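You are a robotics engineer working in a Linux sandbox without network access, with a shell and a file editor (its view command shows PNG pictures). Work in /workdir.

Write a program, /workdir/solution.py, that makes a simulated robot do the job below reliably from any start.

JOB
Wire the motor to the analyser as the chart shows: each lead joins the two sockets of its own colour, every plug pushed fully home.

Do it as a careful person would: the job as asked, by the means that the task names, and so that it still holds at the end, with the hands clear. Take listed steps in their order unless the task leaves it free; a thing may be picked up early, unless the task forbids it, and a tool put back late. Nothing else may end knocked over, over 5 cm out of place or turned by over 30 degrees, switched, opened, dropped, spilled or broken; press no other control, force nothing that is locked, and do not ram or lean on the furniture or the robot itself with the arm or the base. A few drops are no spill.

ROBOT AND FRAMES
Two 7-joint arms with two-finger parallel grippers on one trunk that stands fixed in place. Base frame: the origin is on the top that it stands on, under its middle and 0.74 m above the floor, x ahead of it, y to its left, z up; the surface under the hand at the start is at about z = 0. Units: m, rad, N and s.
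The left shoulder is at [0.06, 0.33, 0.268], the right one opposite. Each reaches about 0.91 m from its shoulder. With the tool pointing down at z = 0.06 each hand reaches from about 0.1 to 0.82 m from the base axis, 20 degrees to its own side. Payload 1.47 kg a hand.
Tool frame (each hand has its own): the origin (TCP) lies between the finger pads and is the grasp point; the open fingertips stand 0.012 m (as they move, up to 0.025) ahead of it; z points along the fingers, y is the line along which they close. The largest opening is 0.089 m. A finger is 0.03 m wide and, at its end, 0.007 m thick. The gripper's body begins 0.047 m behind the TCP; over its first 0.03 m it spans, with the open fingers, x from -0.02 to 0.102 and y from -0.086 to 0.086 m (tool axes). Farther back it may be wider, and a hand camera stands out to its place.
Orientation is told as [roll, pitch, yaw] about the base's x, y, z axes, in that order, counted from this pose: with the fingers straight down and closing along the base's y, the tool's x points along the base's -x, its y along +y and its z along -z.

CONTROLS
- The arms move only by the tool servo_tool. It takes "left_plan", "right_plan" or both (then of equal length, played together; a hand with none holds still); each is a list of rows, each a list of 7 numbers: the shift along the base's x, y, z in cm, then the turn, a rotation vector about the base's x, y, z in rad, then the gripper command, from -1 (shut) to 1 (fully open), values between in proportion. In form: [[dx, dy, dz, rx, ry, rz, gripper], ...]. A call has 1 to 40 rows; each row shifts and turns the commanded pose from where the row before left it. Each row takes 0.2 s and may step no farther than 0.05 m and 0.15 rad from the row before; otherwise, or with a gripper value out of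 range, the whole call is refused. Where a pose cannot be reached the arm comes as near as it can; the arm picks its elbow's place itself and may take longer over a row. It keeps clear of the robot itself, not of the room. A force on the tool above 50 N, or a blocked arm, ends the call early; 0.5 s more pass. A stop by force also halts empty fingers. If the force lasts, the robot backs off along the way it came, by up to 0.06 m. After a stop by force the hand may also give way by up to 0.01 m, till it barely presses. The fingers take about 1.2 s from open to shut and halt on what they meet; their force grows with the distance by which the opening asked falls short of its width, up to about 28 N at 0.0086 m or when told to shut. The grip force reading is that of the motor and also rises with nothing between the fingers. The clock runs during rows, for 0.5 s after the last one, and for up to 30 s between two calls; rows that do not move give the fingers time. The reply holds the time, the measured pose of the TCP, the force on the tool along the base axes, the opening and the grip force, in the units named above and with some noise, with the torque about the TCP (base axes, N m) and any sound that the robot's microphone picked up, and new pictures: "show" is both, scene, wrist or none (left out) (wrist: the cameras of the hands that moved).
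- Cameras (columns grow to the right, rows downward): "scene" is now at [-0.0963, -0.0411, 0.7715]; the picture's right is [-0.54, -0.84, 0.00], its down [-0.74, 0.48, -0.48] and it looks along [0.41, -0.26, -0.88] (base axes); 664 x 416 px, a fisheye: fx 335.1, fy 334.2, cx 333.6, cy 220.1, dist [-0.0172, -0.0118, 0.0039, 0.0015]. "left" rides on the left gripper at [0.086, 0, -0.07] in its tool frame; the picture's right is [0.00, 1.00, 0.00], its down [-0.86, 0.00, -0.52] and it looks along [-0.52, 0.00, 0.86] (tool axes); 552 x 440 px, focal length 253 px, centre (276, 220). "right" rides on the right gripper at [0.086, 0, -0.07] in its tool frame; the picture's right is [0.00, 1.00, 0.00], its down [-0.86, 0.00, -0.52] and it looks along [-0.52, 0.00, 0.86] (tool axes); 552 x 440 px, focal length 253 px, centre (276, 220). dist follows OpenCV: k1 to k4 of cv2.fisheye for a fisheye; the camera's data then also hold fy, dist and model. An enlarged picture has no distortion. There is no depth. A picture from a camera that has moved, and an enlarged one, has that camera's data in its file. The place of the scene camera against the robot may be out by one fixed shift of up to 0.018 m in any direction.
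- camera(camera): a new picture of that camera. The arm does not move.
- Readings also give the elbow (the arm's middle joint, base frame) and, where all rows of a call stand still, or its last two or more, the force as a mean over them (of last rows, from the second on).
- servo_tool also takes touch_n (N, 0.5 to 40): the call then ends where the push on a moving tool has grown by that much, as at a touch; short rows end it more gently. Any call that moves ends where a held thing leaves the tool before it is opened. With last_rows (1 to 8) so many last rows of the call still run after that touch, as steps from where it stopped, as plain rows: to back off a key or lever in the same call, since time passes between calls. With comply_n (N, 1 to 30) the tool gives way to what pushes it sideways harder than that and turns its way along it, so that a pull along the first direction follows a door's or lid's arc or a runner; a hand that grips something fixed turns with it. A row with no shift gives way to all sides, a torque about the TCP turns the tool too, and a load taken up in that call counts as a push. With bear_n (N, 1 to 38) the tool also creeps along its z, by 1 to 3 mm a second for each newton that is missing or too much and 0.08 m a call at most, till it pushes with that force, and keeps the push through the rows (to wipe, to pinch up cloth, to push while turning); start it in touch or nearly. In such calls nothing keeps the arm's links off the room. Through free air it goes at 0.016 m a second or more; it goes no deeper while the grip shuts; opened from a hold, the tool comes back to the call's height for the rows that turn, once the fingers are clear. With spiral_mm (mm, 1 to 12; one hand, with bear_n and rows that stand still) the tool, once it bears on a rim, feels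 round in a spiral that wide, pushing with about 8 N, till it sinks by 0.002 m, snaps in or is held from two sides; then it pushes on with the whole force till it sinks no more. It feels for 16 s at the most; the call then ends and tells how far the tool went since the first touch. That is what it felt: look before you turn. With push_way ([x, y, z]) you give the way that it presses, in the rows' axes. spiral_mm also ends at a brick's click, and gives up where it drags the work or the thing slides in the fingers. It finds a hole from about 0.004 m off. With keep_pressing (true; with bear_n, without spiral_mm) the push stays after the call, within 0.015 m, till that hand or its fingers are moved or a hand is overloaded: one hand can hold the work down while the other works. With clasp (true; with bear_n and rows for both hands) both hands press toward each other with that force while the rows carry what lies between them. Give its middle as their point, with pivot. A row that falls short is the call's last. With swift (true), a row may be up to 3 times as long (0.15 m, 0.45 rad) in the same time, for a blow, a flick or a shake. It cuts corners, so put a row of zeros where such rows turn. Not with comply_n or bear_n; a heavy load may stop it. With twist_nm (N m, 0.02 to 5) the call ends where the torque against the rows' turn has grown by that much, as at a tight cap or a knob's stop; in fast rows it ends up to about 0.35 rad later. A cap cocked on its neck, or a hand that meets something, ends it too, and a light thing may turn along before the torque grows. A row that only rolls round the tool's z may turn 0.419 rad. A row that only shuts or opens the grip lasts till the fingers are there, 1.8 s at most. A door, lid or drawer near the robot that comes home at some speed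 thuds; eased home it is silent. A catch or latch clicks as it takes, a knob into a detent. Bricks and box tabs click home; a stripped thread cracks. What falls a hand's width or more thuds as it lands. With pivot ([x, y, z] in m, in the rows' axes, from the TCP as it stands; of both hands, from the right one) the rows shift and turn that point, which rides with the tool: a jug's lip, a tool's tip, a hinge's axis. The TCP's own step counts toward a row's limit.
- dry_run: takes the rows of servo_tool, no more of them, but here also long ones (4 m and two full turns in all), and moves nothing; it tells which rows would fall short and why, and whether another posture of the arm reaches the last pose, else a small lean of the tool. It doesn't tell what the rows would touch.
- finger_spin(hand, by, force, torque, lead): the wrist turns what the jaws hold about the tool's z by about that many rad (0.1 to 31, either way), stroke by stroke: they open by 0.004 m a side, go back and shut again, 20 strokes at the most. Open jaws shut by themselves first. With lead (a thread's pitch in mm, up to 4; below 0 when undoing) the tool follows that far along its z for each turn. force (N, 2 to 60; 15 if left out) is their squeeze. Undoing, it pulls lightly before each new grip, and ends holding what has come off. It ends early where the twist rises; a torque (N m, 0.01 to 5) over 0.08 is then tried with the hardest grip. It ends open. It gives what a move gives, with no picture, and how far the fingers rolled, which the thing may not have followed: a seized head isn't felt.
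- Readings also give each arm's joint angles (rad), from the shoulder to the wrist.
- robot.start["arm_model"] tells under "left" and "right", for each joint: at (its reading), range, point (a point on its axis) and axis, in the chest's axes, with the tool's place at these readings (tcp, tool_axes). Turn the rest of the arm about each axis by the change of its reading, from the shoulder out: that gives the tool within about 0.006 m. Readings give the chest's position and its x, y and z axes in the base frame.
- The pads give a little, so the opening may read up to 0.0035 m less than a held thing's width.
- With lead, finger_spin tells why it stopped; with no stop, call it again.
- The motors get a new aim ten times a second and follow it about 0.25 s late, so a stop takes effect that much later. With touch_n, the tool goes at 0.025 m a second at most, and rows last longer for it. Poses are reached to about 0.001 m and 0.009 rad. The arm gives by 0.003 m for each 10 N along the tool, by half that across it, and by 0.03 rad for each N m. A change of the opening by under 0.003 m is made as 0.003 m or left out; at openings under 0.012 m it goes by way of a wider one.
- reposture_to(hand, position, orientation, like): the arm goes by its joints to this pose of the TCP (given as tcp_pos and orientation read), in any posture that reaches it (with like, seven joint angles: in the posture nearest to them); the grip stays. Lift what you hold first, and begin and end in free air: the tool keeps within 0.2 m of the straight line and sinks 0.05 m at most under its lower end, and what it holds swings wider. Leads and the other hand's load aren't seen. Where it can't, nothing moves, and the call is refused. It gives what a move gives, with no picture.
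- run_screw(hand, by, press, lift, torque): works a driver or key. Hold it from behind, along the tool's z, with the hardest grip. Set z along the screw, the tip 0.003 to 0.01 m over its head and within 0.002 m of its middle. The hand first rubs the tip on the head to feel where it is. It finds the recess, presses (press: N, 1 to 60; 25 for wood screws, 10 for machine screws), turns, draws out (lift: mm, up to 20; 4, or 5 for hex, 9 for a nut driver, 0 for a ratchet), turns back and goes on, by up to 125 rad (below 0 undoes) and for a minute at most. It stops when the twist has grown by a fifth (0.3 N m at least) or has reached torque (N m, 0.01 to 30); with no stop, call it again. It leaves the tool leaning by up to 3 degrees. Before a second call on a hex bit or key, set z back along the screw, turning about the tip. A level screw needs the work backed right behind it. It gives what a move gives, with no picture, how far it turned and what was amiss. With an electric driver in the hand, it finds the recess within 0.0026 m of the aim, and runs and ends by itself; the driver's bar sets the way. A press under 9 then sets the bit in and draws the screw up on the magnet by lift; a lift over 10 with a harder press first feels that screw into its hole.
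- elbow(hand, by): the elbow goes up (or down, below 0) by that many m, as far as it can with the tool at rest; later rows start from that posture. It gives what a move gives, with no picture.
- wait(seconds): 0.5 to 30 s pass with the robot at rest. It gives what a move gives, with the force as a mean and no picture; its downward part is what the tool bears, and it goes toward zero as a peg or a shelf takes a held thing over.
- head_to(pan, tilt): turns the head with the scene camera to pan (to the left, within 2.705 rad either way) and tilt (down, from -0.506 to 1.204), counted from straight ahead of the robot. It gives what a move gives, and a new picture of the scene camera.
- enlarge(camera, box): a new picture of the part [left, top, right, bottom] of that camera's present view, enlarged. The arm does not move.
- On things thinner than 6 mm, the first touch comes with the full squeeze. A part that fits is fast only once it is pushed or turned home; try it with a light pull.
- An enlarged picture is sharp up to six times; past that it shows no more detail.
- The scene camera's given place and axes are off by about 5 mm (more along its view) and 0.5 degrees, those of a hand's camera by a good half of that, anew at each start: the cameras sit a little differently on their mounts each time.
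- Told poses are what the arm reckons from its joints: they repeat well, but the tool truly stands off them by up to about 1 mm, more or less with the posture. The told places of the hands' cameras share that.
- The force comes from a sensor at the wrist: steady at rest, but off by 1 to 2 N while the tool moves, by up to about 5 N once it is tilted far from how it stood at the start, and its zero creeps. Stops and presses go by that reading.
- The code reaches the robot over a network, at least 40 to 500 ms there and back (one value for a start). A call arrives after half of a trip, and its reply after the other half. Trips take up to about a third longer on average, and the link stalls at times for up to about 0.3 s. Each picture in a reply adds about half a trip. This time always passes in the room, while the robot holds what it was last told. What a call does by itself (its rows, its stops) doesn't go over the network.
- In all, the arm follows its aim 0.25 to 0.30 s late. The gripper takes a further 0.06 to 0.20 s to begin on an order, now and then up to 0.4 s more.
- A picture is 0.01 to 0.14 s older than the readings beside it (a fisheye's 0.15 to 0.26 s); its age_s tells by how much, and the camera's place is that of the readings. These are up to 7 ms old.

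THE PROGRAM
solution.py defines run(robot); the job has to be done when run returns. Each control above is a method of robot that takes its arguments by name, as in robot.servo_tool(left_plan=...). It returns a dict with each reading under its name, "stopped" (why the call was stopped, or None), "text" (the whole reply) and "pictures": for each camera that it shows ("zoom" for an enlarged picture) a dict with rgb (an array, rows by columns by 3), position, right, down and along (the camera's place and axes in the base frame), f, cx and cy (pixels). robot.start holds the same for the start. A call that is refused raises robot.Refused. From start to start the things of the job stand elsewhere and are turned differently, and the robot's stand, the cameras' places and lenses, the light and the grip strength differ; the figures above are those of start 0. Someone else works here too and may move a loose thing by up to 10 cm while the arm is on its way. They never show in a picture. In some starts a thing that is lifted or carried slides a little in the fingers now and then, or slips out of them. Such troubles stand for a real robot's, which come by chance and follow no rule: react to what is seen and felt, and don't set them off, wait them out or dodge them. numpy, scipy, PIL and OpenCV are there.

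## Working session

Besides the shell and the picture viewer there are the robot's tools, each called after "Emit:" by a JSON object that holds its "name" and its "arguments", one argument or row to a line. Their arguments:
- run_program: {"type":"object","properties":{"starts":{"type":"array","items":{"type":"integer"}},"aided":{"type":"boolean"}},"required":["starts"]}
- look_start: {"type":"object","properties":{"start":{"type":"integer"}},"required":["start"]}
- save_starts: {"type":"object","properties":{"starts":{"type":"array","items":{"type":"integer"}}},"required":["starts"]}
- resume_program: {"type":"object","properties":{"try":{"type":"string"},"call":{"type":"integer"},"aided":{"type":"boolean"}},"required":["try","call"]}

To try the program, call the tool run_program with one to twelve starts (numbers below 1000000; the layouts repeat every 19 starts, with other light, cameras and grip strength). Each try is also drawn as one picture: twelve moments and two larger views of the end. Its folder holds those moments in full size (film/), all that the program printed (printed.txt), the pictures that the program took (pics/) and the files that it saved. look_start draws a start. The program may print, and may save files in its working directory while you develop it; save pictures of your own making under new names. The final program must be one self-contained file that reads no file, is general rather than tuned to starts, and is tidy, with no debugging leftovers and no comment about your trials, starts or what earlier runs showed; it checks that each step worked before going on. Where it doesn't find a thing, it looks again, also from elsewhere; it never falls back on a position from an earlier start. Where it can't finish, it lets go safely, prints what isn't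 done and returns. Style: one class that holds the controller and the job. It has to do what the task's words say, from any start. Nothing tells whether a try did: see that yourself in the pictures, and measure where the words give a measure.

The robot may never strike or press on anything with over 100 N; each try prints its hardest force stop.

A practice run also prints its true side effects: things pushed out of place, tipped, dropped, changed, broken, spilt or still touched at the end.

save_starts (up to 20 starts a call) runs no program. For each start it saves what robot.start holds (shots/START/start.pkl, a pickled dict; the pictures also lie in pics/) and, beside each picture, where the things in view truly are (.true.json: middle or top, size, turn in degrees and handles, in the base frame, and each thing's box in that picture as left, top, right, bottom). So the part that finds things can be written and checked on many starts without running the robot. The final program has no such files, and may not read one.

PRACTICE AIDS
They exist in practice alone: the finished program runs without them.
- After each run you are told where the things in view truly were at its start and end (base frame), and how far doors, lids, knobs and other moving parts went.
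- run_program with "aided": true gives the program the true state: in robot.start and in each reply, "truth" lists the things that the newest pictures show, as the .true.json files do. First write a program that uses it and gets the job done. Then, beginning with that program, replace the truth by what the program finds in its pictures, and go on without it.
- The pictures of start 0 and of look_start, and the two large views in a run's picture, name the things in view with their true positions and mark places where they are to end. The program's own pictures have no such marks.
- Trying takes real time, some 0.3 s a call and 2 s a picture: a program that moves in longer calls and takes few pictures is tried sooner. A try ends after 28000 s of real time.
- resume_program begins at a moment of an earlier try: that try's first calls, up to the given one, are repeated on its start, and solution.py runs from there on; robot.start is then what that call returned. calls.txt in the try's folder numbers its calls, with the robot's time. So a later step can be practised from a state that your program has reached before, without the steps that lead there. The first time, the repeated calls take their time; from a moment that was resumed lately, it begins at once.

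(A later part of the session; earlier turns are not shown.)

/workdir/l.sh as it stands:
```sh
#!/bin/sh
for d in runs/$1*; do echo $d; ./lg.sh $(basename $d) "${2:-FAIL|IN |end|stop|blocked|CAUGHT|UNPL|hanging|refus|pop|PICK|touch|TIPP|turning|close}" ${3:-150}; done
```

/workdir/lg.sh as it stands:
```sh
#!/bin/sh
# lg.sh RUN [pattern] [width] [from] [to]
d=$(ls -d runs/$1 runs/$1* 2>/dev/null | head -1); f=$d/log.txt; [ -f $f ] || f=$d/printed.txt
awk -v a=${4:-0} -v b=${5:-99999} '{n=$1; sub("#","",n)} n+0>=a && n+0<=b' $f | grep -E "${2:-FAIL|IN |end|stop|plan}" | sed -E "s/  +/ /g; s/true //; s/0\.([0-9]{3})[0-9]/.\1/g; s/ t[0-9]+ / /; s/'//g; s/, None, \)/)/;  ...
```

Emit:
{"name": "resume_program", "arguments": {
  "try": "050_start64",
  "call": 717,
  "aided": true
}}

```text
start 64: the program ran to its end; ended at 1975 s after 191 calls; force stops 0; side effects: none; picture: runs/052_start64/film.png
truly, at the start (base frame, m): blue phase lead middle [0.141, -0.133, 0.025]; blue phase plug middle [0.041, -0.123, 0.006], turned 97.0 degrees; blue phase plug middle [0.045, -0.165, 0.006], turned 97.0 degrees; yellow phase lead middle [0.327, 0.391, 0.003]; yellow phase plug middle [0.22, 0.377, 0.006], turned 109.0 degrees; yellow phase plug middle [0.233, 0.337, 0.006], turned 109.0 degrees; orange phase lead middle [0.242, 0.222, 0.003]; orange phase plug middle [0.138, 0.253, 0.006], turned 84.0 degrees; orange phase plug middle [0.134, 0.211, 0.006], turned 84.0 degrees; sensor lead middle [0.317, -0.231, 0.003]; sensor plug middle [0.218, -0.268, 0.006], turned 122.0 degrees; sensor plug middle [0.24, -0.304, 0.006], turned 122.0 degrees; wiring chart middle [0.519, -0.085, 0.133], turned -79.0 degrees; motor test rig middle [0.214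, 0.002, 0.027], turned -78.0 degrees
truly, at the end (base frame, m): blue phase lead middle [0.156, 0.035, 0.085]; blue phase plug middle [0.192, -0.068, 0.055], turned -170.0 degrees; blue phase plug middle [0.152, 0.116, 0.055], turned -37.0 degrees; yellow phase lead middle [0.174, 0.0, 0.067]; yellow phase plug middle [0.159, 0.085, 0.056], turned -119.0 degrees; yellow phase plug middle [0.199, -0.098, 0.054], turned -126.0 degrees; orange phase lead middle [0.242, 0.222, 0.003]; orange phase plug middle [0.138, 0.253, 0.006], turned 84.0 degrees; orange phase plug middle [0.134, 0.211, 0.006], turned 84.0 degrees; sensor lead middle [0.126, -0.039, 0.077]; sensor plug middle [0.187, -0.039, 0.058], turned -78.0 degrees; sensor plug middle [0.172, 0.024, 0.057], turned -77.0 degrees; wiring chart middle [0.519, -0.085, 0.133], turned -79.0 degrees
```

Emit:
{"name": "resume_program", "arguments": {
  "try": "050_start68",
  "call": 855,
  "aided": true
}}

```text
start 68: the program ran to its end; ended at 1720 s after 115 calls; force stops 0; side effects: none; picture: runs/053_start68/film.png
truly, at the start (base frame, m): blue phase lead middle [0.378, -0.234, 0.042]; blue phase plug middle [0.302, -0.218, 0.006], turned 86.0 degrees; blue phase plug middle [0.3, -0.26, 0.006], turned 86.0 degrees; yellow phase lead middle [0.331, 0.351, 0.003]; yellow phase plug middle [0.23, 0.311, 0.006], turned 122.0 degrees; yellow phase plug middle [0.252, 0.276, 0.006], turned 122.0 degrees; orange phase lead middle [0.237, 0.238, 0.003]; orange phase plug middle [0.129, 0.23, 0.006], turned 105.0 degrees; orange phase plug middle [0.14, 0.189, 0.006], turned 105.0 degrees; sensor lead middle [0.296, -0.317, 0.003]; sensor plug middle [0.2, -0.361, 0.006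], turned 125.0 degrees; sensor plug middle [0.224, -0.395, 0.006], turned 125.0 degrees; wiring chart middle [0.497, -0.076, 0.133], turned -98.0 degrees; motor test rig middle [0.208, -0.027, 0.027], turned -102.0 degrees
truly, at the end (base frame, m): blue phase lead middle [0.186, 0.021, 0.076]; blue phase plug middle [0.198, 0.101, 0.055], turned -52.0 degrees; blue phase plug middle [0.16, -0.083, 0.055], turned 120.0 degrees; yellow phase lead middle [0.187, -0.028, 0.067]; yellow phase plug middle [0.192, 0.072, 0.055], turned -50.0 degrees; yellow phase plug middle [0.154, -0.112, 0.054], turned -103.0 degrees; orange phase lead middle [0.194, -0.06, 0.08]; orange phase plug middle [0.148, -0.142, 0.055], turned -104.0 degrees; sensor lead middle [0.175, -0.049, 0.078]; sensor plug middle [0.179, 0.011, 0.058], turned -101.0 degrees; sensor plug middle [0.167, -0.052, 0.057], turned -104.0 degrees; wiring chart middle [0.497, -0.076, 0.133], turned -98.0 degrees
```

```bash
cd /workdir; ./l.sh '05[123]' "resum|hanging|turning|close|CAUGHT|HANDED|FAIL|IN |SWUNG|block|look|end" 160
```

```text
runs/051_start67
resuming 050_start67 457
#469 hanging [-11. -13. 2.] tilt21 to-39 x151 [0.31 0.44 0.56] | err [ 0.2 -2.6 0.8] yaw146 tilt71
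#470 turning 0.00 -> -1.41
#483 hanging [ 0. 3. -4.] tilt12 to35 x71 [0.45 0.56 0.56] | err [1.2 0.6 2.4] yaw229 tilt72
#492 close [0. 0. 0.] [0.43] flat0.20 | err [1.2 0.6 2.4] yaw229 tilt72
#497 FAIL the fingers have not shut squarely on the hanging black plug [advance, catch]
#512 hanging [-0. 2. -6.] tilt17 to53 x56 [0.36 0.48 0.54] | err [-0.3 -2.9 -0.1] yaw230 tilt72
#518 close [0. 0. 0.] [0.68] flat0.01 | err [-0.3 -2.9 -0.1] yaw230 tilt72
#522 FAIL the black plug is caught askew [advance, catch]
#538 HANDED right
#552 hanging [22. -7. 32.] tilt49 to-6 x130 [0.73 0.65 0.74] | err [ 1.2 1. -0.3] yaw150 tilt41
#553 turning 0.30 -> -2.87
#569 hanging [-23. 4. 28.] tilt49 to-177 x135 [0.79 0.55 0.65] | err [0.5 0.5 0.4] yaw-23 tilt41
#575 close [-0. 0. 0.] [0.68] flat0.01 | err [0.5 0.5 0.4] yaw-23 tilt41
#581 FAIL the fingers have not shut squarely on the hanging black plug [advance, catch]
#596 hanging [12. 0. 19.] tilt37 to-10 x125 [0.73 0.77 0.66] | err [ 0.3 1.4 -1. ] yaw139 tilt53
#597 turning 0.00 -> -3.08
#613 hanging [-18. 8. 16.] tilt38 to168 x130 [0.69 0.78 0.67] | err [ 0.7 0.9 -0.5] yaw-40 tilt52
#619 close [ 0. -0. 0.] [0.54] flat0.00 | err [ 0.7 0.9 -0.5] yaw-40 tilt52
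#628 CAUGHT right w.017 [-10.7 0.0 31.1] b35.0 | err [-0.6 2.1 -1.2] yaw-75 tilt90
#640 SWUNG left [ 0.38 -0.78 0.06 2.11 0.47 1.61 2.07] [ 0.21 -0.79 0.14 2.1 0.54 1.66 1.98]
#644 HANDED left
#656 hanging [-33. -6. 19.] tilt43 to175 x160 [0.65 0.61 0.35] | err [ 0.4 -0.4 2.1] yaw161 tilt46
#657 turning 0.00 -> -1.24
#669 hanging [-6. -6. 16.] tilt49 to-112 x43 [0.52 0.48 0.39] | err [-0.6 -2.1 2.9] yaw234 tilt47
#675 close [-0. 0. 0.] [0.54] flat0.01 | err [-0.6 -2.1 2.9] yaw234 tilt47
#681 FAIL the fingers have not shut squarely on the hanging black plug [advance, catch]
#682 end 4 {yellow: 0, black: 4, blue: 0, orange: 0}
runs/052_start64
resuming 050_start64 717
#730 SWUNG left [ 0.66 -0.99 -0.02 2.66 0.39 1.22 2.09] [ 0.48 -0.99 0.09 2.64 0.51 1.28 1.97]
#737 look [-11.5 0.9 30.0] b36.5 err [-1.8 -1.8 -1.7] yaw268 tilt90 z16.3 way [29.2 -0.4] blind [-1.1 1.3] [0.24 0.53 0.74 0.99 0.25]
#746 look [-11.6 1.0 29.5] b37.0 err [-2.1 -1.2 -1. ] yaw269 tilt89 z0.0 way [10.3 -0.2] blind [8.7 0.6] [0.17 0.39 0.51 0.6 0.19]
#769 look [-11.6 0.7 29.8] b37.3 err [-1.2 -1.2 -1.2] yaw269 tilt88 z-0.2 way [10.7 0.9] blind [9. 1.3] [0.19 0.39 0.53 0.66 0.19]
#792 look [-11.6 0.7 30.0] b37.1 err [-1.6 -1.3 -1.6] yaw270 tilt88 z-0.6 way [10.6 -0. ] blind [9.3 0.5] [0.17 0.4 0.52 0.69 0.2 ]
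#836 IN (blue, analyser) | err [ 1.4 0.3 -1. ] yaw-80 tilt87
#849 look [-11.1 0.7 31.1] b36.3 err [-1. -0.9 -0.4] yaw46 tilt89 z15.7 way [29. -1.1] blind [-0.5 0.5] [0.24 0.54 0.88 0.99 0.33]
#860 look [-11.2 0.8 30.7] b37.0 err [-0. -0.9 -0.4] yaw47 tilt89 z-0.4 way [ 7.4 -0.2] blind [6.2 1.5] [0.2 0.5 0.74 0.76 0.31]
#898 IN (blue, motor) | err [-1.9 0.7 -1. ] yaw53 tilt90
#908 end 6 {yellow: 0, black: 0, blue: 0, orange: 0}
runs/053_start68
resuming 050_start68 855
#870 SWUNG left [-0.3 -0.44 0.99 2.12 0.42 1.4 0.33] [-0.25 -0.42 0.96 2.12 0.39 1.39 0.35]
#875 look [-11.3 1.2 30.9] b36.0 err [ 2. -1.6 0.3] yaw46 tilt89 z16.3 way [31.5 -0.8] blind [-1.1 1.4] [0.52 0.52 0.57 0.99 0.23]
#884 look [-11.3 0.9 30.9] b36.0 err [ 1.5 -0.8 0.3] yaw46 tilt89 z0.3 way [10. 0.2] blind [7.9 1.4] [0.41 0.33 0.49 0.81 0.22]
#909 IN (orange, motor) | err [-0.4 -0. 0. ] yaw45 tilt90
#922 look [-11.4 0.5 30.3] b36.5 err [-0.3 -0.9 0.7] yaw-14 tilt89 z15.7 way [26.1 -0.1] blind [-2. 0.5] [0.46 0.61 0.76 0.99 0.31]
#932 look [-11.5 0.5 30.2] b37.1 err [-0.6 -1.3 0.5] yaw-14 tilt89 z0.5 way [ 9.3 -0.5] blind [ 9.2 -0.1] [0.49 0.46 0.64 0.89 0.32]
#960 IN (orange, analyser) | err [-0.4 -0.1 -1. ] yaw-14 tilt89
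#970 end 8 {yellow: 0, black: 0, blue: 0, orange: 0}
```

```bash
cd /workdir && ls && wc -l dev/parts/*.py && cat solution.py && ls tries 2>/dev/null | tail -5
```

```text
__pycache__
build.sh
ca.py
dev
fk.sh
fl.py
jt.py
l.sh
lg.sh
mont.py
ov.py
pics
runs
sc.py
shots
show.py
solution.py
start0
tmp
   56 dev/parts/00_head.py
   65 dev/parts/05_things.py
  111 dev/parts/10_geometry.py
   25 dev/parts/12_views.py
  224 dev/parts/14_vision.py
  125 dev/parts/16_plugs.py
   30 dev/parts/20_class.py
  275 dev/parts/30_arm.py
   33 dev/parts/40_look.py
  110 dev/parts/45_survey.py
  148 dev/parts/50_find.py
  127 dev/parts/55_plan.py
  157 dev/parts/58_lead.py
  160 dev/parts/60_handle.py
   82 dev/parts/70_job.py
 1728 total
import sys; sys.path.insert(0,'/workdir/dev'); import devrun
def run(robot):
    devrun.go(robot,resume=devrun.which(robot),lead=devrun.LEAD[0],setbacks=3,plugs=0)
```

```bash
cd /workdir && cat dev/parts/00_head.py dev/parts/05_things.py dev/parts/10_geometry.py dev/parts/12_views.py
```

```text
"""Wires the motor to the analyser: every lead into the two sockets of its colour."""
from itertools import islice, permutations, product
from types import SimpleNamespace

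import cv2
import numpy as np
from scipy.spatial.transform import Rotation

HANDS = ("left", "right")
UP = np.array([0.0, 0.0, 1.0])
STILL = np.zeros(6)

# How hard the arm holds the tool against a push from below and from the side (N/m).
STIFFNESS, SIDE_STIFFNESS = 2700, 8000

# The arm at zero angles, from its shoulder.
MIRROR = {"left": -1.0, "right": 1.0}
ELBOW = np.array([0.0525, 0.0, 0.293])
WRIST = np.array([-0.025, 0.0, 0.6355])
TCP = np.array([-0.101, 0.0, 0.8823])
JOINT_POINTS = np.array([[0, 0, 0], [0, 0, 0], [0, 0, 0], ELBOW, WRIST, WRIST, TCP])
TOOL_AT_ZERO = np.diag([-1.0, -1.0, 1.0])
TOOL_DOWN = np.diag([-1.0, 1.0, -1.0])
PARKED = np.array([0.5, -0.2, -0.45, 1.7, -0.1, 1.65, -1.5])

# Balls that fill the links (link, x, y, z, radius) and the gripper's body (tool x, y, z, radius).
LINK_BALLS = np.array([
    [0, 0, 0, -0.245, 0.065], [0, 0, 0, -0.19, 0.052], [0, 0, 0, -0.14, 0.052],
    [1, 0, 0, -0.08, 0.054], [1, 0, 0, 0, 0.056], [1, 0, 0.05, 0, 0.052],
    [2, 0, 0.09, 0, 0.055], [2, 0, 0.09, 0.06, 0.052], [2, 0, 0.085, 0.125, 0.055],
    [2, 0, 0.01, 0.135, 0.054], [2, 0, 0, 0.19, 0.05],
    [3, 0.015, 0, 0.24, 0.052], [3, 0.0525, 0, 0.293, 0.054],
    [4, 0.0525, -0.075, 0.293, 0.052], [4, 0.015, -0.075, 0.345, 0.05],
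    [4, -0.025, -0.07, 0.395, 0.052], [4, -0.025, -0.01, 0.41, 0.048],
    [5, -0.025, 0, 0.47, 0.044], [5, -0.025, -0.01, 0.52, 0.046],
    [5, -0.025, -0.045, 0.575, 0.04], [5, -0.025, -0.055, 0.6355, 0.044],
    [6, -0.025, 0, 0.6355, 0.046], [6, -0.101, 0, 0.62, 0.046],
    [6, -0.09, 0, 0.665, 0.048], [6, -0.101, 0, 0.71, 0.043]])
HAND_BALLS = np.array([
    [0, 0.018, -0.135, 0.039], [0, -0.018, -0.135, 0.039], [0, 0.022, -0.1, 0.036], [0, -0.022, -0.1, 0.036],
    [0, 0.024, -0.068, 0.033], [0, -0.024, -0.068, 0.033], [0, 0.05, -0.165, 0.012], [0, -0.05, -0.165, 0.012],
    [-0.046, 0, -0.095, 0.018], [-0.046, 0, -0.11, 0.018], [0.093, 0, -0.082, 0.021], [0.06, 0, -0.105, 0.014],
    [0, 0.055, -0.045, 0.014], [0, -0.055, -0.045, 0.014], [0, 0.03, -0.028, 0.016], [0, -0.03, -0.028, 0.016]])
BULK = np.vstack([HAND_BALLS, [0, 0, -0.18, 0.055], [0, 0, -0.26, 0.065]])
BALL_LINK = np.r_[LINK_BALLS[:, 0].astype(int), np.full(len(HAND_BALLS), 7)]
BALL_RADIUS = np.r_[LINK_BALLS[:, 4], HAND_BALLS[:, 3]]
BALL_MARGIN = np.where(BALL_LINK < 7, 0.02, 0.006)
SELF_PAIRS = np.nonzero((BALL_LINK[:, None] <= 2) & (BALL_LINK[None, :] >= 5))

# The gripper: the middles of the pads' round tip corners, and balls that fill a finger (y from its pad).
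FULL_WIDTH = 0.0888
PAD_CORNERS = np.array([[-0.011, 0.0, 0.021], [0.011, 0.0, 0.021]])
FINGER_BALLS = np.array([[x, 0.0045, z, 0.0045] for x in (-0.011, 0, 0.011) for z in (0.021, 0.012, 0.002, -0.01)]
                        + [[0, 0.008, z, 0.009] for z in (0.003, -0.008)])
CAMERA_PLACE = np.array([0.086, 0.0, -0.07])

# The camera post between the arms, and the height below which cords may arch.
POST_BOXES = [((-0.05, -0.05, 0), (0.045, 0.05, 0.05)), ((-0.1, -0.035, 0.05), (0.068, 0.035, 0.115)),
              ((-0.16, -0.035, 0.1), (0.02, 0.035, 0.9))]
CORD_HEIGHT = 0.16

# The rig, from the middle of its foot: x away from the row of sockets, y toward the motor.
FACE = 0.044
ROW = -0.037
ROUND_SOCKETS = {"motor": (0.125, 0.095, 0.065), "analyser": (-0.064, -0.094, -0.124)}
FLAT_SOCKETS = {"motor": 0.0325, "analyser": -0.032}
RIG_BOXES = [((-0.072, -0.155, 0), (0.072, 0.155, 0.008)), ((-0.063, -0.146, 0), (0.06, 0.146, FACE)),
             ((0.005, 0.05, 0), (0.06, 0.15, 0.053))]

# The chart: half its width, the length of its board, and how far that leans back.
CHART_HALF, CHART_LENGTH, CHART_LEAN = 0.21, 0.283, 0.36

# Hue of each paint in degrees: where it starts, is sure, stops being sure and ends.
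HUES = {"blue": (190, 203, 240, 255), "yellow": (37, 43, 64, 74), "orange": (4, 10, 33, 39),
        "gold": (15, 28, 62, 80), "green": (85, 105, 170, 185)}
PHASES = ("blue", "yellow", "orange")

LEADS = ("yellow", "black", "blue", "orange")
PIN = {"black": 0.009, "blue": 0.014, "yellow": 0.014, "orange": 0.014}

# A plug in its socket: body and boot.
STANDING_BOXES = [((-0.0065, -0.0075, 0), (0.0065, 0.0075, 0.024)), ((-0.004, -0.004, 0), (0.004, 0.004, 0.036))]

# Each hand serves the block on its own side.
BLOCK = {"left": "motor", "right": "analyser"}
OTHER = {"left": "right", "right": "left"}
SIDE = {"left": 1.0, "right": -1.0}

# Places round the rig, in its axes, at which a lost plug is looked for.
HIDING_PLACES = np.array([(-0.1, 0.1, 0), (-0.1, -0.1, 0), (0.05, 0.2, 0), (0.05, -0.2, 0), (0.08, 0, 0),
                          (-0.15, 0.3, 0), (-0.15, -0.3, 0)])

# How far edges are looked for, step by step, from a rough and from a good guess.
ROUGH = (0.008, 0.006, 0.005, 0.004, 0.003, 0.002, 0.0012)
NEAR = (0.004, 0.003, 0.002, 0.0012, 0.0008)

# The grip for putting a plug in: the angle between fingers and pin, and the TCP in the plug's axes.
SLANT = 0.61
GRIP_PLACE = np.array([0.011, 0.0, -0.031])

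# Where the free plug of a lifted lead is to hang, and the room that it and its cord take.
CATCH_PLACE = np.array([0.25, 0.0, 0.26])
HANGING_BOX = (-0.01, -0.01, -0.02), (0.01, 0.01, 0.22)
TIPPING_PLACE = np.array([0.3, 0.25, 0.52])

# A hand's swing is the direction of its camera's side, from straight ahead toward its own side. These are the range
# in which it catches with ease, and the swings for holding a lead and for looking at it that are tried in turn.
CATCH_SWINGS = (0.9, 1.5)
FIRST_SWINGS = ((0, 1.4), (-0.6, 1.0), (0.3, 1.7))

# Heights of the TCP: at the end of a lift, when crossing the row of sockets, and when waiting behind it.
LIFTED, CROSSING, WAITING = 0.42, 0.27, 0.18

# The distance between two hands on one lead at which the cord is slack and the hands are clear of each other.
SPAN = 0.22

# How far across the row from where a hole is seen the pin is tried, one after the other.
DITHER = (0, 0.0013, -0.0013, 0.0026, -0.0026, 0.0039, -0.0039, 0.0006, -0.0006)

AMPLE = 0.006
MOST_SETBACKS = 12

def unit(v):
    v = np.asarray(v, float)
    return v / np.maximum(np.linalg.norm(v, axis=-1, keepdims=True), 1e-12)


def about(axis, angle):
    """Rotation matrices about the x, y or z axis (0, 1, 2), for any array of angles."""
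    angle = np.asarray(angle, float)
    out = np.zeros(angle.shape + (3, 3))
    i, j = (axis + 1) % 3, (axis + 2) % 3
    out[..., axis, axis] = 1
    out[..., i, i] = out[..., j, j] = np.cos(angle)
    out[..., j, i] = np.sin(angle)
    out[..., i, j] = -out[..., j, i]
    return out


def apply(R, v):
    return (R @ np.asarray(v, float)[..., None])[..., 0]


def turned(vector):
    return Rotation.from_rotvec(vector).as_matrix()


def turn_between(a, b):
    return Rotation.from_matrix(b @ a.T).as_rotvec()


def joined(outer, inner):
    """The pose `inner`, given in the axes of the pose `outer`, in those that `outer` is given in."""
    return outer[0] + outer[1] @ inner[0], outer[1] @ inner[1]


def inverse(pose):
    return -pose[1].T @ pose[0], pose[1].T


def raised(pose, height):
    return pose[0] + height * UP, pose[1]


def above(pose, height):
    return np.r_[pose[0][:2], height], pose[1]


def pitched(pose, angle, pivot):
    """A pose turned about the line through a pivot that runs along its own y."""
    turn = turned(angle * pose[1][:, 1])
    return pivot + turn @ (pose[0] - pivot), turn @ pose[1]


def between(start, end, part):
    return start[0] + part * (end[0] - start[0]), turned(part * turn_between(start[1], end[1])) @ start[1]


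def wrapped(angle):
    return (angle + np.pi) % (2 * np.pi) - np.pi


def beyond(values, limits):
    return values - np.clip(values, *limits)


def heading(v):
    return np.arctan2(v[1], v[0])


def tool_axes(yaw, lean):
    """Fingers leaning toward the camera's side, which faces the robot at yaw 0."""
    return about(2, yaw) @ about(1, lean) @ TOOL_DOWN


def nearest_hands(point):
    return HANDS if point[1] > 0 else HANDS[::-1]


def best_of(plans):
    """The first plan with ample room, else the roomiest one that has any."""
    best = None
    for plan in plans:
        if plan.room > (best.room + 0.002 if best else 0):
            best = plan
            if best.room > AMPLE:
                break
    return best


def box(low, high, origin=(0, 0, 0), axes=np.eye(3)):
    low, high = np.array(low, float), np.array(high, float)
    return origin + axes @ (low + high) / 2, axes, (high - low) / 2


def box_gap(points, boxes):
    """Signed distance from each point to the nearest box."""
    gap = np.full(points.shape[:-1], np.inf)
    for centre, axes, half in boxes:
        out = np.abs((points - centre) @ axes) - half
        gap = np.minimum(gap, np.sqrt((np.maximum(out, 0) ** 2).sum(-1)) + np.minimum(out.max(-1), 0))
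    return gap


def steps(poses, shift, turn):
    """The straight way through the poses in short steps, without the first pose."""
    out = []
    for start, end in zip(poses, poses[1:]):
        length = max(np.linalg.norm(end[0] - start[0]) / shift, np.linalg.norm(turn_between(start[1], end[1])) / turn)
        n = int(np.ceil(max(length, 1e-6)))
        out += [between(start, end, part) for part in np.arange(1, n + 1) / n]
    return out

def project(view, points):
    x, y, z = np.moveaxis((points - view["position"]) @ view["axes"], -1, 0)
    if view.get("model") == "fisheye":
        r = np.maximum(np.hypot(x, y), 1e-9)
        angle = np.arctan2(r, z)
        scale = angle * np.polyval(np.r_[view["dist"][::-1], 1], angle ** 2) / r
    else:
        scale = 1 / np.maximum(z, 1e-6)
    return np.stack([view["f"] * x * scale + view["cx"], view.get("fy", view["f"]) * y * scale + view["cy"]], -1)


def corrected(view, error):
    """The view with its camera shifted and turned on its mount."""
    mount = view["mount"]
    return dict(view, position=view["position"] + mount @ error[:3], axes=turned(mount @ error[3:]) @ view["axes"])


def sample(view, points, image=None):
    """What the picture shows at points of the room; NaN outside the picture."""
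    uv = (project(view, points) - 0.5).astype(np.float32).reshape(-1, points.shape[-2], 2)
    image = view["image"] if image is None else image
    out = cv2.remap(image, np.clip(uv, -9, 9999), None, cv2.INTER_LINEAR, borderValue=(np.nan,) * 3)
    return out.reshape(points.shape[:-1] + image.shape[2:])
```

```bash
cd /workdir && cat dev/parts/14_vision.py dev/parts/16_plugs.py dev/parts/20_class.py
```

```text
def ramp(value, start, end):
    return np.clip((value - start) / (end - start), 0, 1)


def paint(colours, name):
    """How surely colours (red, green, blue from 0 to 1) are of a paint; 0 where nothing is seen."""
    flat = np.nan_to_num(colours, nan=1.0).astype(np.float32).reshape(-1, 1, 3)
    hue, saturation, value = cv2.cvtColor(flat, cv2.COLOR_RGB2HSV).reshape(-1, 3).T.reshape((3,) + colours.shape[:-1])

    def hued(name):
        a, b, c, d = HUES[name]
        return ramp(hue, a, b) * ramp(hue, d, c)

    green = hued("green") * ramp(saturation, 0.08, 0.2) * ramp(saturation * value, 0.02, 0.05)
    vivid = ramp(saturation, 0.3, 0.5) * ramp(saturation * value, 0.1, 0.2)
    if name == "green":
        return green
    if name == "black":
        return ramp(value, 0.5, 0.33) * (1 - green) * (1 - vivid)
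    if name == "silver":
        return ramp(value, 0.08, 0.2) * (1 - green) * (1 - vivid)
    if name == "white":
        return ramp(value, 0.4, 0.6) * ramp(saturation, 0.3, 0.18)
    if name == "vivid":
        return vivid * (1 - green)
    if name == "gold":
        return hued(name) * ramp(saturation, 0.1, 0.3)
    return hued(name) * vivid


def levelled(rgb):
    """A picture's colours as if it were exposed for the green table."""
    image = np.float32(rgb) / 255
    coarse = image[::6, ::6]
    table = coarse[paint(coarse, "green") > 0.8][:, 1]
    return image * float(np.clip(0.45 / np.median(table), 0.5, 1.6)) if len(table) > 100 else image


def circle(corners):
    angles = (np.arange(corners) + 0.5) * 2 * np.pi / corners
    return np.column_stack([np.cos(angles), np.sin(angles)])


def oblong(half_x, half_y, rounding):
    return np.sign(circle(12)) * (half_x - rounding, half_y - rounding) + rounding * circle(12)


def solid(*sections):
    """The corners of a convex part from its cross-sections, each a z and an outline."""
    return np.array([(x, y, z) for z, outline in sections for x, y in outline])


def plug_parts(lead):
    """A plug's body, boot and pin from the middle of its shoulder, z along the pin and y across its wider side."""
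    boot = solid((-0.0342, 0.00285 * circle(12)), (-0.024, 0.0043 * circle(12))), lead
    if lead == "black":
        body, end, tongue = oblong(0.006, 0.0085, 0.0012), oblong(0.0051, 0.0076, 0.0006), oblong(0.00225, 0.006, 0.0003)
        return [(solid((-0.024, end), (-0.023, body), (-0.001, body), (0, end)), lead), boot,
                (solid((0, tongue), (0.0075, tongue), (0.009, tongue * (0.6, 0.9))), "silver")]
    body, pin = 0.00704 * circle(8), 0.0018 * circle(12)
    return [(solid((-0.0242, 0.74 * body), (-0.022, body), (-0.0012, body), (0, 0.9 * body)), lead), boot,
            (solid((0, pin), (0.0118, pin), (0.0137, 0.68 * pin)), "gold")]


def telling_parts(lead):
    """Two sets of parts that show where a held plug is. A black plug's rear face gleams and is left out."""
    body, boot, pin = plug_parts(lead)
    if lead != "black":
        return [body, boot, pin], [pin]
    front = np.maximum(body[0], (-1, -1, -0.014)), lead
    return [front, pin], [front]


def socket_marks(y, flat):
    """The rim and the hole of the socket at a place along the row."""
    rim = oblong(0.008, 0.0118, 0.002) if flat else 0.0098 * circle(24)
    hole = oblong(0.0026, 0.0066, 0.0002) if flat else 0.0023 * circle(12)
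    return (solid((FACE, rim + (ROW, y))), "black" if flat else "ring"), (solid((FACE, hole + (ROW, y))), "hole")


def rig_parts():
    """The marks on the rig's white faces: sockets, keys and display."""
    sockets = [socket_marks(y, False)[0] for places in ROUND_SOCKETS.values() for y in places]
    sockets += [socket_marks(y, True)[0] for y in FLAT_SOCKETS.values()]
    marks = [0.005 * circle(16) + (x, -0.128) for x in (0.0195, 0.0415)] + [oblong(0.0205, 0.046, 0.0001) + (0.031, -0.066)]
    return sockets + [(solid((FACE, mark)), "black") for mark in marks]


def outline(view, parts, pose):
    """Points on a thing's outline in a view: their places on the thing, outward normals and parts' numbers."""
    p, R = pose
    pixel = np.linalg.norm(p - view["position"]) / view["f"]
    hulls = []
    for corners, _ in parts:
        uv = project(view, corners @ R.T + p).clip(-1e4, 1e4).astype(np.float32)
        order = cv2.convexHull(uv, returnPoints=False)[:, 0]
        way = np.roll(uv[order], -1, 0) - uv[order]
        hulls.append((corners[order], uv[order], np.linalg.norm(way, axis=1), unit(way)[:, ::-1] * (1, -1)))
    found = []
    for k, (corners, uv, length, normal) in enumerate(hulls):
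        ends = np.cumsum(length)
        at = np.arange(0.5, ends[-1], max(0.001 / pixel, 1.5))
        side = np.searchsorted(ends, at)
        back = ((ends[side] - at) / np.maximum(length[side], 1e-9))[:, None]
        after = (side + 1) % len(uv)
        spots = uv[after] + back * (uv[side] - uv[after])
        clear = np.ones(len(at), bool)
        for _, other, _, outward in hulls[:k] + hulls[k + 1:]:
            clear &= (spots @ outward.T - (other * outward).sum(1)).max(1) > 0.0004 / pixel
        points = corners[after] + back * (corners[side] - corners[after])
        found.append((points[clear], normal[side][clear], np.full(clear.sum(), k)))
    return [np.concatenate(column) for column in zip(*found)]


def is_edge(inner, outer, name):
    """How well the colours on both sides fit the edge of a paint. A socket's ring may be pale with glare."""
    if name == "ring":
        tint = np.linalg.norm(unit(inner + 0.05) - unit(outer + 0.05), axis=-1)
        return ramp(tint, 0.03, 0.09) * (1 - paint(outer, "vivid"))
    darker = ramp(outer.sum(-1) / (inner.sum(-1) + 0.03), 1.2, 1.8)
    if name == "hole":
        return darker
    differs = 1 - (0.6 if name in ("gold", "silver") else 0.95) * paint(outer, name)
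    return paint(inner, name) * np.maximum(differs, darker * (name == "black"))


def edges(view, parts, pose, reach):
    """Looks across a thing's outline for its true edge. Gives points, normals, the edge's pixels and its strength."""
    points, normals, part = outline(view, parts, pose)
    placed = points @ pose[1].T + pose[0]
    uv = project(view, placed)
    seen = ((uv > 3) & (uv < np.array(view["image"].shape[1::-1]) - 3)).all(1)
    points, normals, part, uv = points[seen], normals[seen], part[seen], uv[seen]
    if not seen.any():
        return points, normals, uv, np.zeros(0), 1.0
    pixel = np.linalg.norm(placed[seen] - view["position"], axis=1).mean() / view["f"]
    step = max(reach / pixel / 10, 0.5)
    span, half = max(int(reach / pixel / step), 3), int(np.clip(np.ceil(1.5 / step), 2, 3))
    across = np.arange(-span - half, span + half + 1) * step
    grid = (uv[:, None, None] - 0.5 + across[:, None, None] * normals[:, None, None]
            + max(step, 0.7) * np.array([[-1], [0], [1]]) * (normals[:, ::-1] * (1, -1))[:, None, None])
    profile = cv2.remap(view["image"], grid.astype(np.float32).reshape(len(uv), -1, 2), None, cv2.INTER_LINEAR,
                        borderMode=cv2.BORDER_REPLICATE).reshape(len(uv), -1, 3, 3).mean(2)
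    window = np.lib.stride_tricks.sliding_window_view(profile, half, axis=1).mean(-1)
    inner, outer = window[:, :-half - 1], window[:, half + 1:]
    change = np.linalg.norm(inner - outer, axis=-1) / np.clip((inner + outer).mean(-1) + 0.2, 0, 1)
    gate = np.zeros_like(change)
    for name in {name for _, name in parts}:
        mine = np.isin(part, [k for k, (_, other) in enumerate(parts) if other == name])
        if mine.any():
            gate[mine] = is_edge(inner[mine], outer[mine], name)
    near = cv2.dilate(gate, np.ones((1, 3)))
    peak = change >= cv2.dilate(change, np.ones((1, 3)))
    strength = near * peak * ramp(change, 0.02, 0.2)
    rows = np.arange(len(uv))
    best = (strength * np.exp(-0.5 * np.linspace(-1, 1, 2 * span + 1) ** 2))[:, 1:-1].argmax(1) + 1
    before, top, after = (change[rows, best + k] for k in (-1, 0, 1))
    offset = best - span + np.clip(0.5 * (before - after) / np.minimum(before - 2 * top + after, -1e-6), -0.5, 0.5)
    return points, normals, uv + step * offset[:, None] * normals, strength[rows, best], pixel


def fit(arrange, spread, reaches=NEAR):
    """Moves models onto the edges in pictures.

    arrange(x) lists (view, parts, pose) for the parameters x, which are near zero within `spread`.
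    Gives x and, for each entry of the list, the share of its outline that was found in place.
    """
    spread = np.asarray(spread, float)
    x = np.zeros(len(spread))
    for reach in reaches:
        matches = [edges(*entry, reach) for entry in arrange(x)]

        def misses(x):
            return np.concatenate([
                ((project(view, points @ R.T + p) - found) * normals).sum(1) * pixel
                for (view, _, (p, R)), (points, normals, found, _, pixel) in zip(arrange(x), matches)])

        miss = misses(x)
        slope = np.column_stack([(misses(x + 1e-3 * nudge) - miss) / 1e-3 for nudge in np.diag(spread)])
        strength = np.concatenate([m[3] for m in matches])
        noise = np.concatenate([np.full(len(m[3]), 0.00015 + 0.3 * m[4]) for m in matches])
        change = np.zeros(len(x))
        scale = np.maximum(0.25 * reach, noise)
        for _ in range(8):
            weight = 0.15 * strength / (scale * noise) / (1 + ((miss + slope @ change) / scale) ** 2)
            change = -np.linalg.solve(slope.T * weight @ slope + np.eye(len(x)), slope.T @ (weight * miss) + x / spread)
        x = x + change * spread
    good = strength * np.exp(-0.5 * ((miss + slope @ change) / (1.3 * noise)) ** 2)
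    shares = np.split(good, np.cumsum([len(m[3]) for m in matches])[:-1])
    return x, [share.sum() / max(len(share), 40) for share in shares]


def nudged(pose, x):
    """A pose shifted by x[:3] and turned by x[3:6], both along its own axes."""
    return pose[0] + pose[1] @ x[:3], pose[1] @ turned(x[3:6])


def stencil(res, *patches):
    """A pattern from patches (x from, x to, y from, y to, value); later ones cover earlier ones."""
    reach = np.abs(np.array(patches)[:, :4]).reshape(-1, 2, 2).max((0, 2))
    x, y = np.meshgrid(*(np.arange(-n, n + 1) * res for n in np.ceil(reach / res)), indexing="ij")
    pattern = np.zeros(x.shape, np.float32)
    for x0, x1, y0, y1, value in patches:
        pattern[(x >= x0) & (x <= x1) & (y >= y0) & (y <= y1)] = value
    return np.where(pattern > 0, pattern / pattern[pattern > 0].sum(), pattern / -pattern[pattern < 0].sum())


def level_grid(middle, half, res):
    x, y = np.meshgrid(*(np.arange(-h, h, res) for h in half), indexing="ij")
    return np.stack([x, y, 0 * x], -1) + middle


def search(plan, pattern, yaws):
    """For each cell of a plan, the best score of a pattern turned about its middle, and the yaw of that."""
    size = int(np.hypot(*pattern.shape)) // 2 * 2 + 1
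    scores = []
    for yaw in yaws:
        warp = cv2.getRotationMatrix2D((np.array(pattern.shape[::-1]) - 1) / 2, np.degrees(yaw), 1)
        warp[:, 2] += (size - np.array(pattern.shape[::-1])) / 2
        kernel = cv2.warpAffine(pattern, warp, (size, size))
        scores.append(cv2.filter2D(plan.astype(np.float32), -1, kernel, borderType=cv2.BORDER_CONSTANT))
    return np.max(scores, 0), np.asarray(yaws)[np.argmax(scores, 0)]


def plug_axes(direction, roll=0.0):
    """Axes of a plug whose pin points that way: x upward, y level but for the roll."""
    across = unit(np.cross(direction, UP + 1e-6))
    return np.column_stack([np.cross(across, direction), across, direction]) @ about(2, roll)


def pin_down(swing):
    """Axes of an upright plug whose x, the side of the hand that holds it, is swung from straight ahead."""
    return about(2, swing) @ np.diag([1, -1, -1])


def good_hold():
    """A plug's pose in the tool's axes, in the grip for putting it in."""
    return inverse((GRIP_PLACE, about(1, -SLANT)))


def free_end(tool, held):
    """About where the free plug of a lead hangs: the cord leaves the held one backward and arches down."""
    p, R = joined(tool, held)
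    outward = unit(-R[:, 2] * (1, 1, 0))
    return p + 0.06 * outward - (0.335 + 0.06 * R[2, 2]) * UP


def faced(plug, swing):
    """An upright plug turned about its pin till its x is swung so far from straight ahead."""
    p, R = plug
    across = unit(np.cross(R[:, 2], pin_down(swing)[:, 0]))
    return p, np.column_stack([np.cross(across, R[:, 2]), across, R[:, 2]])


def catching_way(plug, most=0.5):
    """The tool's poses before and at a hanging plug. The hand follows the plug's lean only so far."""
    p, R = plug
    lean, roll = np.arcsin(R[2, :2])
    axes = R @ about(1, -beyond(lean, (-most, 0.1))) @ about(0, beyond(roll, (-most - 0.25, most + 0.25)))
    place, tool = joined((p + 0.016 * (axes - R)[:, 2], axes), inverse(good_hold()))
    return [(place + 0.1 * axes[:, 0], tool), (place, tool)]


def facings(hand, lead, plug):
    """The swings from which a hanging plug can be gripped, and what its lean counts against each.

    A pin that leans toward the hand counts most, because its cord then bends into the hand's way.
    """
    swings = np.arange(-0.5, 3.5, 0.15)
    if lead == "black":
        swings = SIDE[hand] * heading(plug[1][:, 0]) % np.pi + np.pi * np.arange(-1, 2)
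    leans = np.array([faced(plug, SIDE[hand] * swing)[1][2, 0] for swing in swings])
    return swings, 7 * np.maximum(leans - 0.07, 0) + 3 * np.maximum(-0.38 - leans, 0)


def awkwardness(swings):
    """What counts against catching with these swings."""
    outside = np.abs(beyond(swings, CATCH_SWINGS))
    return outside + 10 * np.maximum(outside - 0.25, 0)


def pitch_of(axes):
    """The angle between the fingers and the pin of a plug whose axes are given in the tool's."""
    return np.arctan2(axes[0, 2], axes[2, 2])


def seen_slide(view, lead, plug):
    """How far ahead of a pose's shoulder a plug's body is seen to end, and how clearly."""
    along = np.arange(-0.018, 0.0151, 0.0005)
    spots = np.array([[(0.0055, y, z) for z in along] for y in (-0.004, 0.004)])
    colours = np.nan_to_num(sample(view, plug[0] + spots @ plug[1].T), nan=1.0)
    bright = colours.max(-1) + 0.02
    if lead == "black":
        body = paint(colours, lead) * ramp(bright / np.median(bright[:, :20]), 2.6, 1.6)
    else:
        body = paint(colours / (bright + 0.1)[..., None], lead)
    ends = np.convolve(body.mean(0), np.r_[-np.ones(8) / 8, np.ones(16) / 16], "valid")
    return along[16 + ends.argmax()] - 0.00025, ends.max()


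def rest_height(parts, axes):
    return -min((corners @ axes[2]).min() for corners, _ in parts)


def is_lying(lead, plug):
    return plug[0][2] - rest_height(plug_parts(lead), plug[1]) < 0.007


def distinct(finds, pose_of=lambda find: find):
    """The finds without those that repeat the plug of an earlier one."""
    bodies = [p - 0.012 * R[:, 2] for p, R in map(pose_of, finds)]
    return [find for k, find in enumerate(finds) if all(np.linalg.norm(bodies[k] - b) > 0.011 for b in bodies[:k])]


def finger_hulls(width):
    """Convex parts of the gripper that its own camera sees, in tool axes."""
    hulls = [[(x, y, z) for x in (-0.04, 0.036) for y in (-0.06, 0.06) for z in (-0.06, -0.04)]]
    for side in (-1, 1):
        inner = width / 2 - 0.001
        finger = [(inner, -0.02), (inner, 0.026), (inner + 0.01, 0.026), (inner + 0.017, 0.02), (inner + 0.02, -0.03)]
        links = [(inner, -0.012), (inner + 0.02, -0.012), (0.088, -0.05), (0.01, -0.05)]
        hulls += [[(x, side * y, z) for x in (-0.017, 0.017) for y, z in part] for part in (finger, links)]
    return [np.array(hull) for hull in hulls]


def box_corners(centre, axes, half):
    return centre + np.array([(x, y, z) for x in (-1, 1) for y in (-1, 1) for z in (-1, 1)]) * half @ axes.T


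def likeness(maps, lead, middles, directions):
    """How well plugs with these body middles and pin directions agree with the paint maps of views."""
    half = 0.0085 if lead == "black" else 0.0065
    pin = 0.004 if lead == "black" else 0.0
    inside = [(s, t * half) for s in (-0.009, -0.003, 0.003, 0.009) for t in (-0.65, 0, 0.65)]
    inside += [(-0.015, -0.002), (-0.015, 0.002), (-0.019, 0), (-0.023, 0), (-0.028, 0)]
    outside = [(s, t * (half + 0.003)) for s in (-0.009, 0, 0.009) for t in (-1, 1)]
    outside += [(s, t) for s in (-0.019, 0.017, 0.021) for t in (-0.006, 0.006)] + [(0.031, 0), (0.035, 0)]
    metal = [(s, t * pin) for s in (0.016, 0.019) for t in (-1, 1)]
    s, t = np.array(inside + outside + metal).T
    a, b = len(inside), len(inside) + len(outside)
    score = 0
    for view, colours in maps:
        side = unit(np.cross(directions, middles - view["position"]))
        points = middles[:, None] + s[:, None] * directions[:, None] + t[:, None] * side[:, None]
        seen = np.nan_to_num(sample(view, points, colours))
        score = score + seen[:, :a, 0].mean(1) - seen[:, a:b, 0].mean(1) + 0.25 * seen[:, b:, 1].mean(1)
    return score / len(maps)


class Wiring:
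    def __init__(self, robot):
        self.robot = robot
        self.troubles = (RuntimeError, ValueError, cv2.error, robot.Refused)
        self.now = robot.start
        model = robot.start["arm_model"]
        self.shoulder = {h: np.add(robot.start["chest position"], model[h]["point"][0]) for h in HANDS}
        self.limits = {h: np.array(model[h]["range"]) for h in HANDS}
        self.opening = {h: FULL_WIDTH for h in HANDS}
        self.snapped = False
        self.random = np.random.default_rng(0)
        self.grips = dict.fromkeys(HANDS)
        self.dangling = []
        self.mount_error = {camera: np.zeros(6) for camera in (*HANDS, "scene")}
        self.last_view = {camera: self.as_view(camera, robot.start["pictures"][camera]) for camera in HANDS}
        self.room = [box(low, high) for low, high in POST_BOXES]
        self.rig = None
        self.sockets = {}
        self.plugged = []
        self.loose = {}
        self.setbacks = dict.fromkeys(LEADS, 0)
        self.tried = []

    def open_sockets(self, lead):
        return [(lead, block) for block in ROUND_SOCKETS if (lead, block) not in self.plugged]

    def socket_pose(self, name, rig=None):
        origin, axes = rig or self.rig
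        return origin + axes @ (ROW, self.sockets[name], FACE), axes
```

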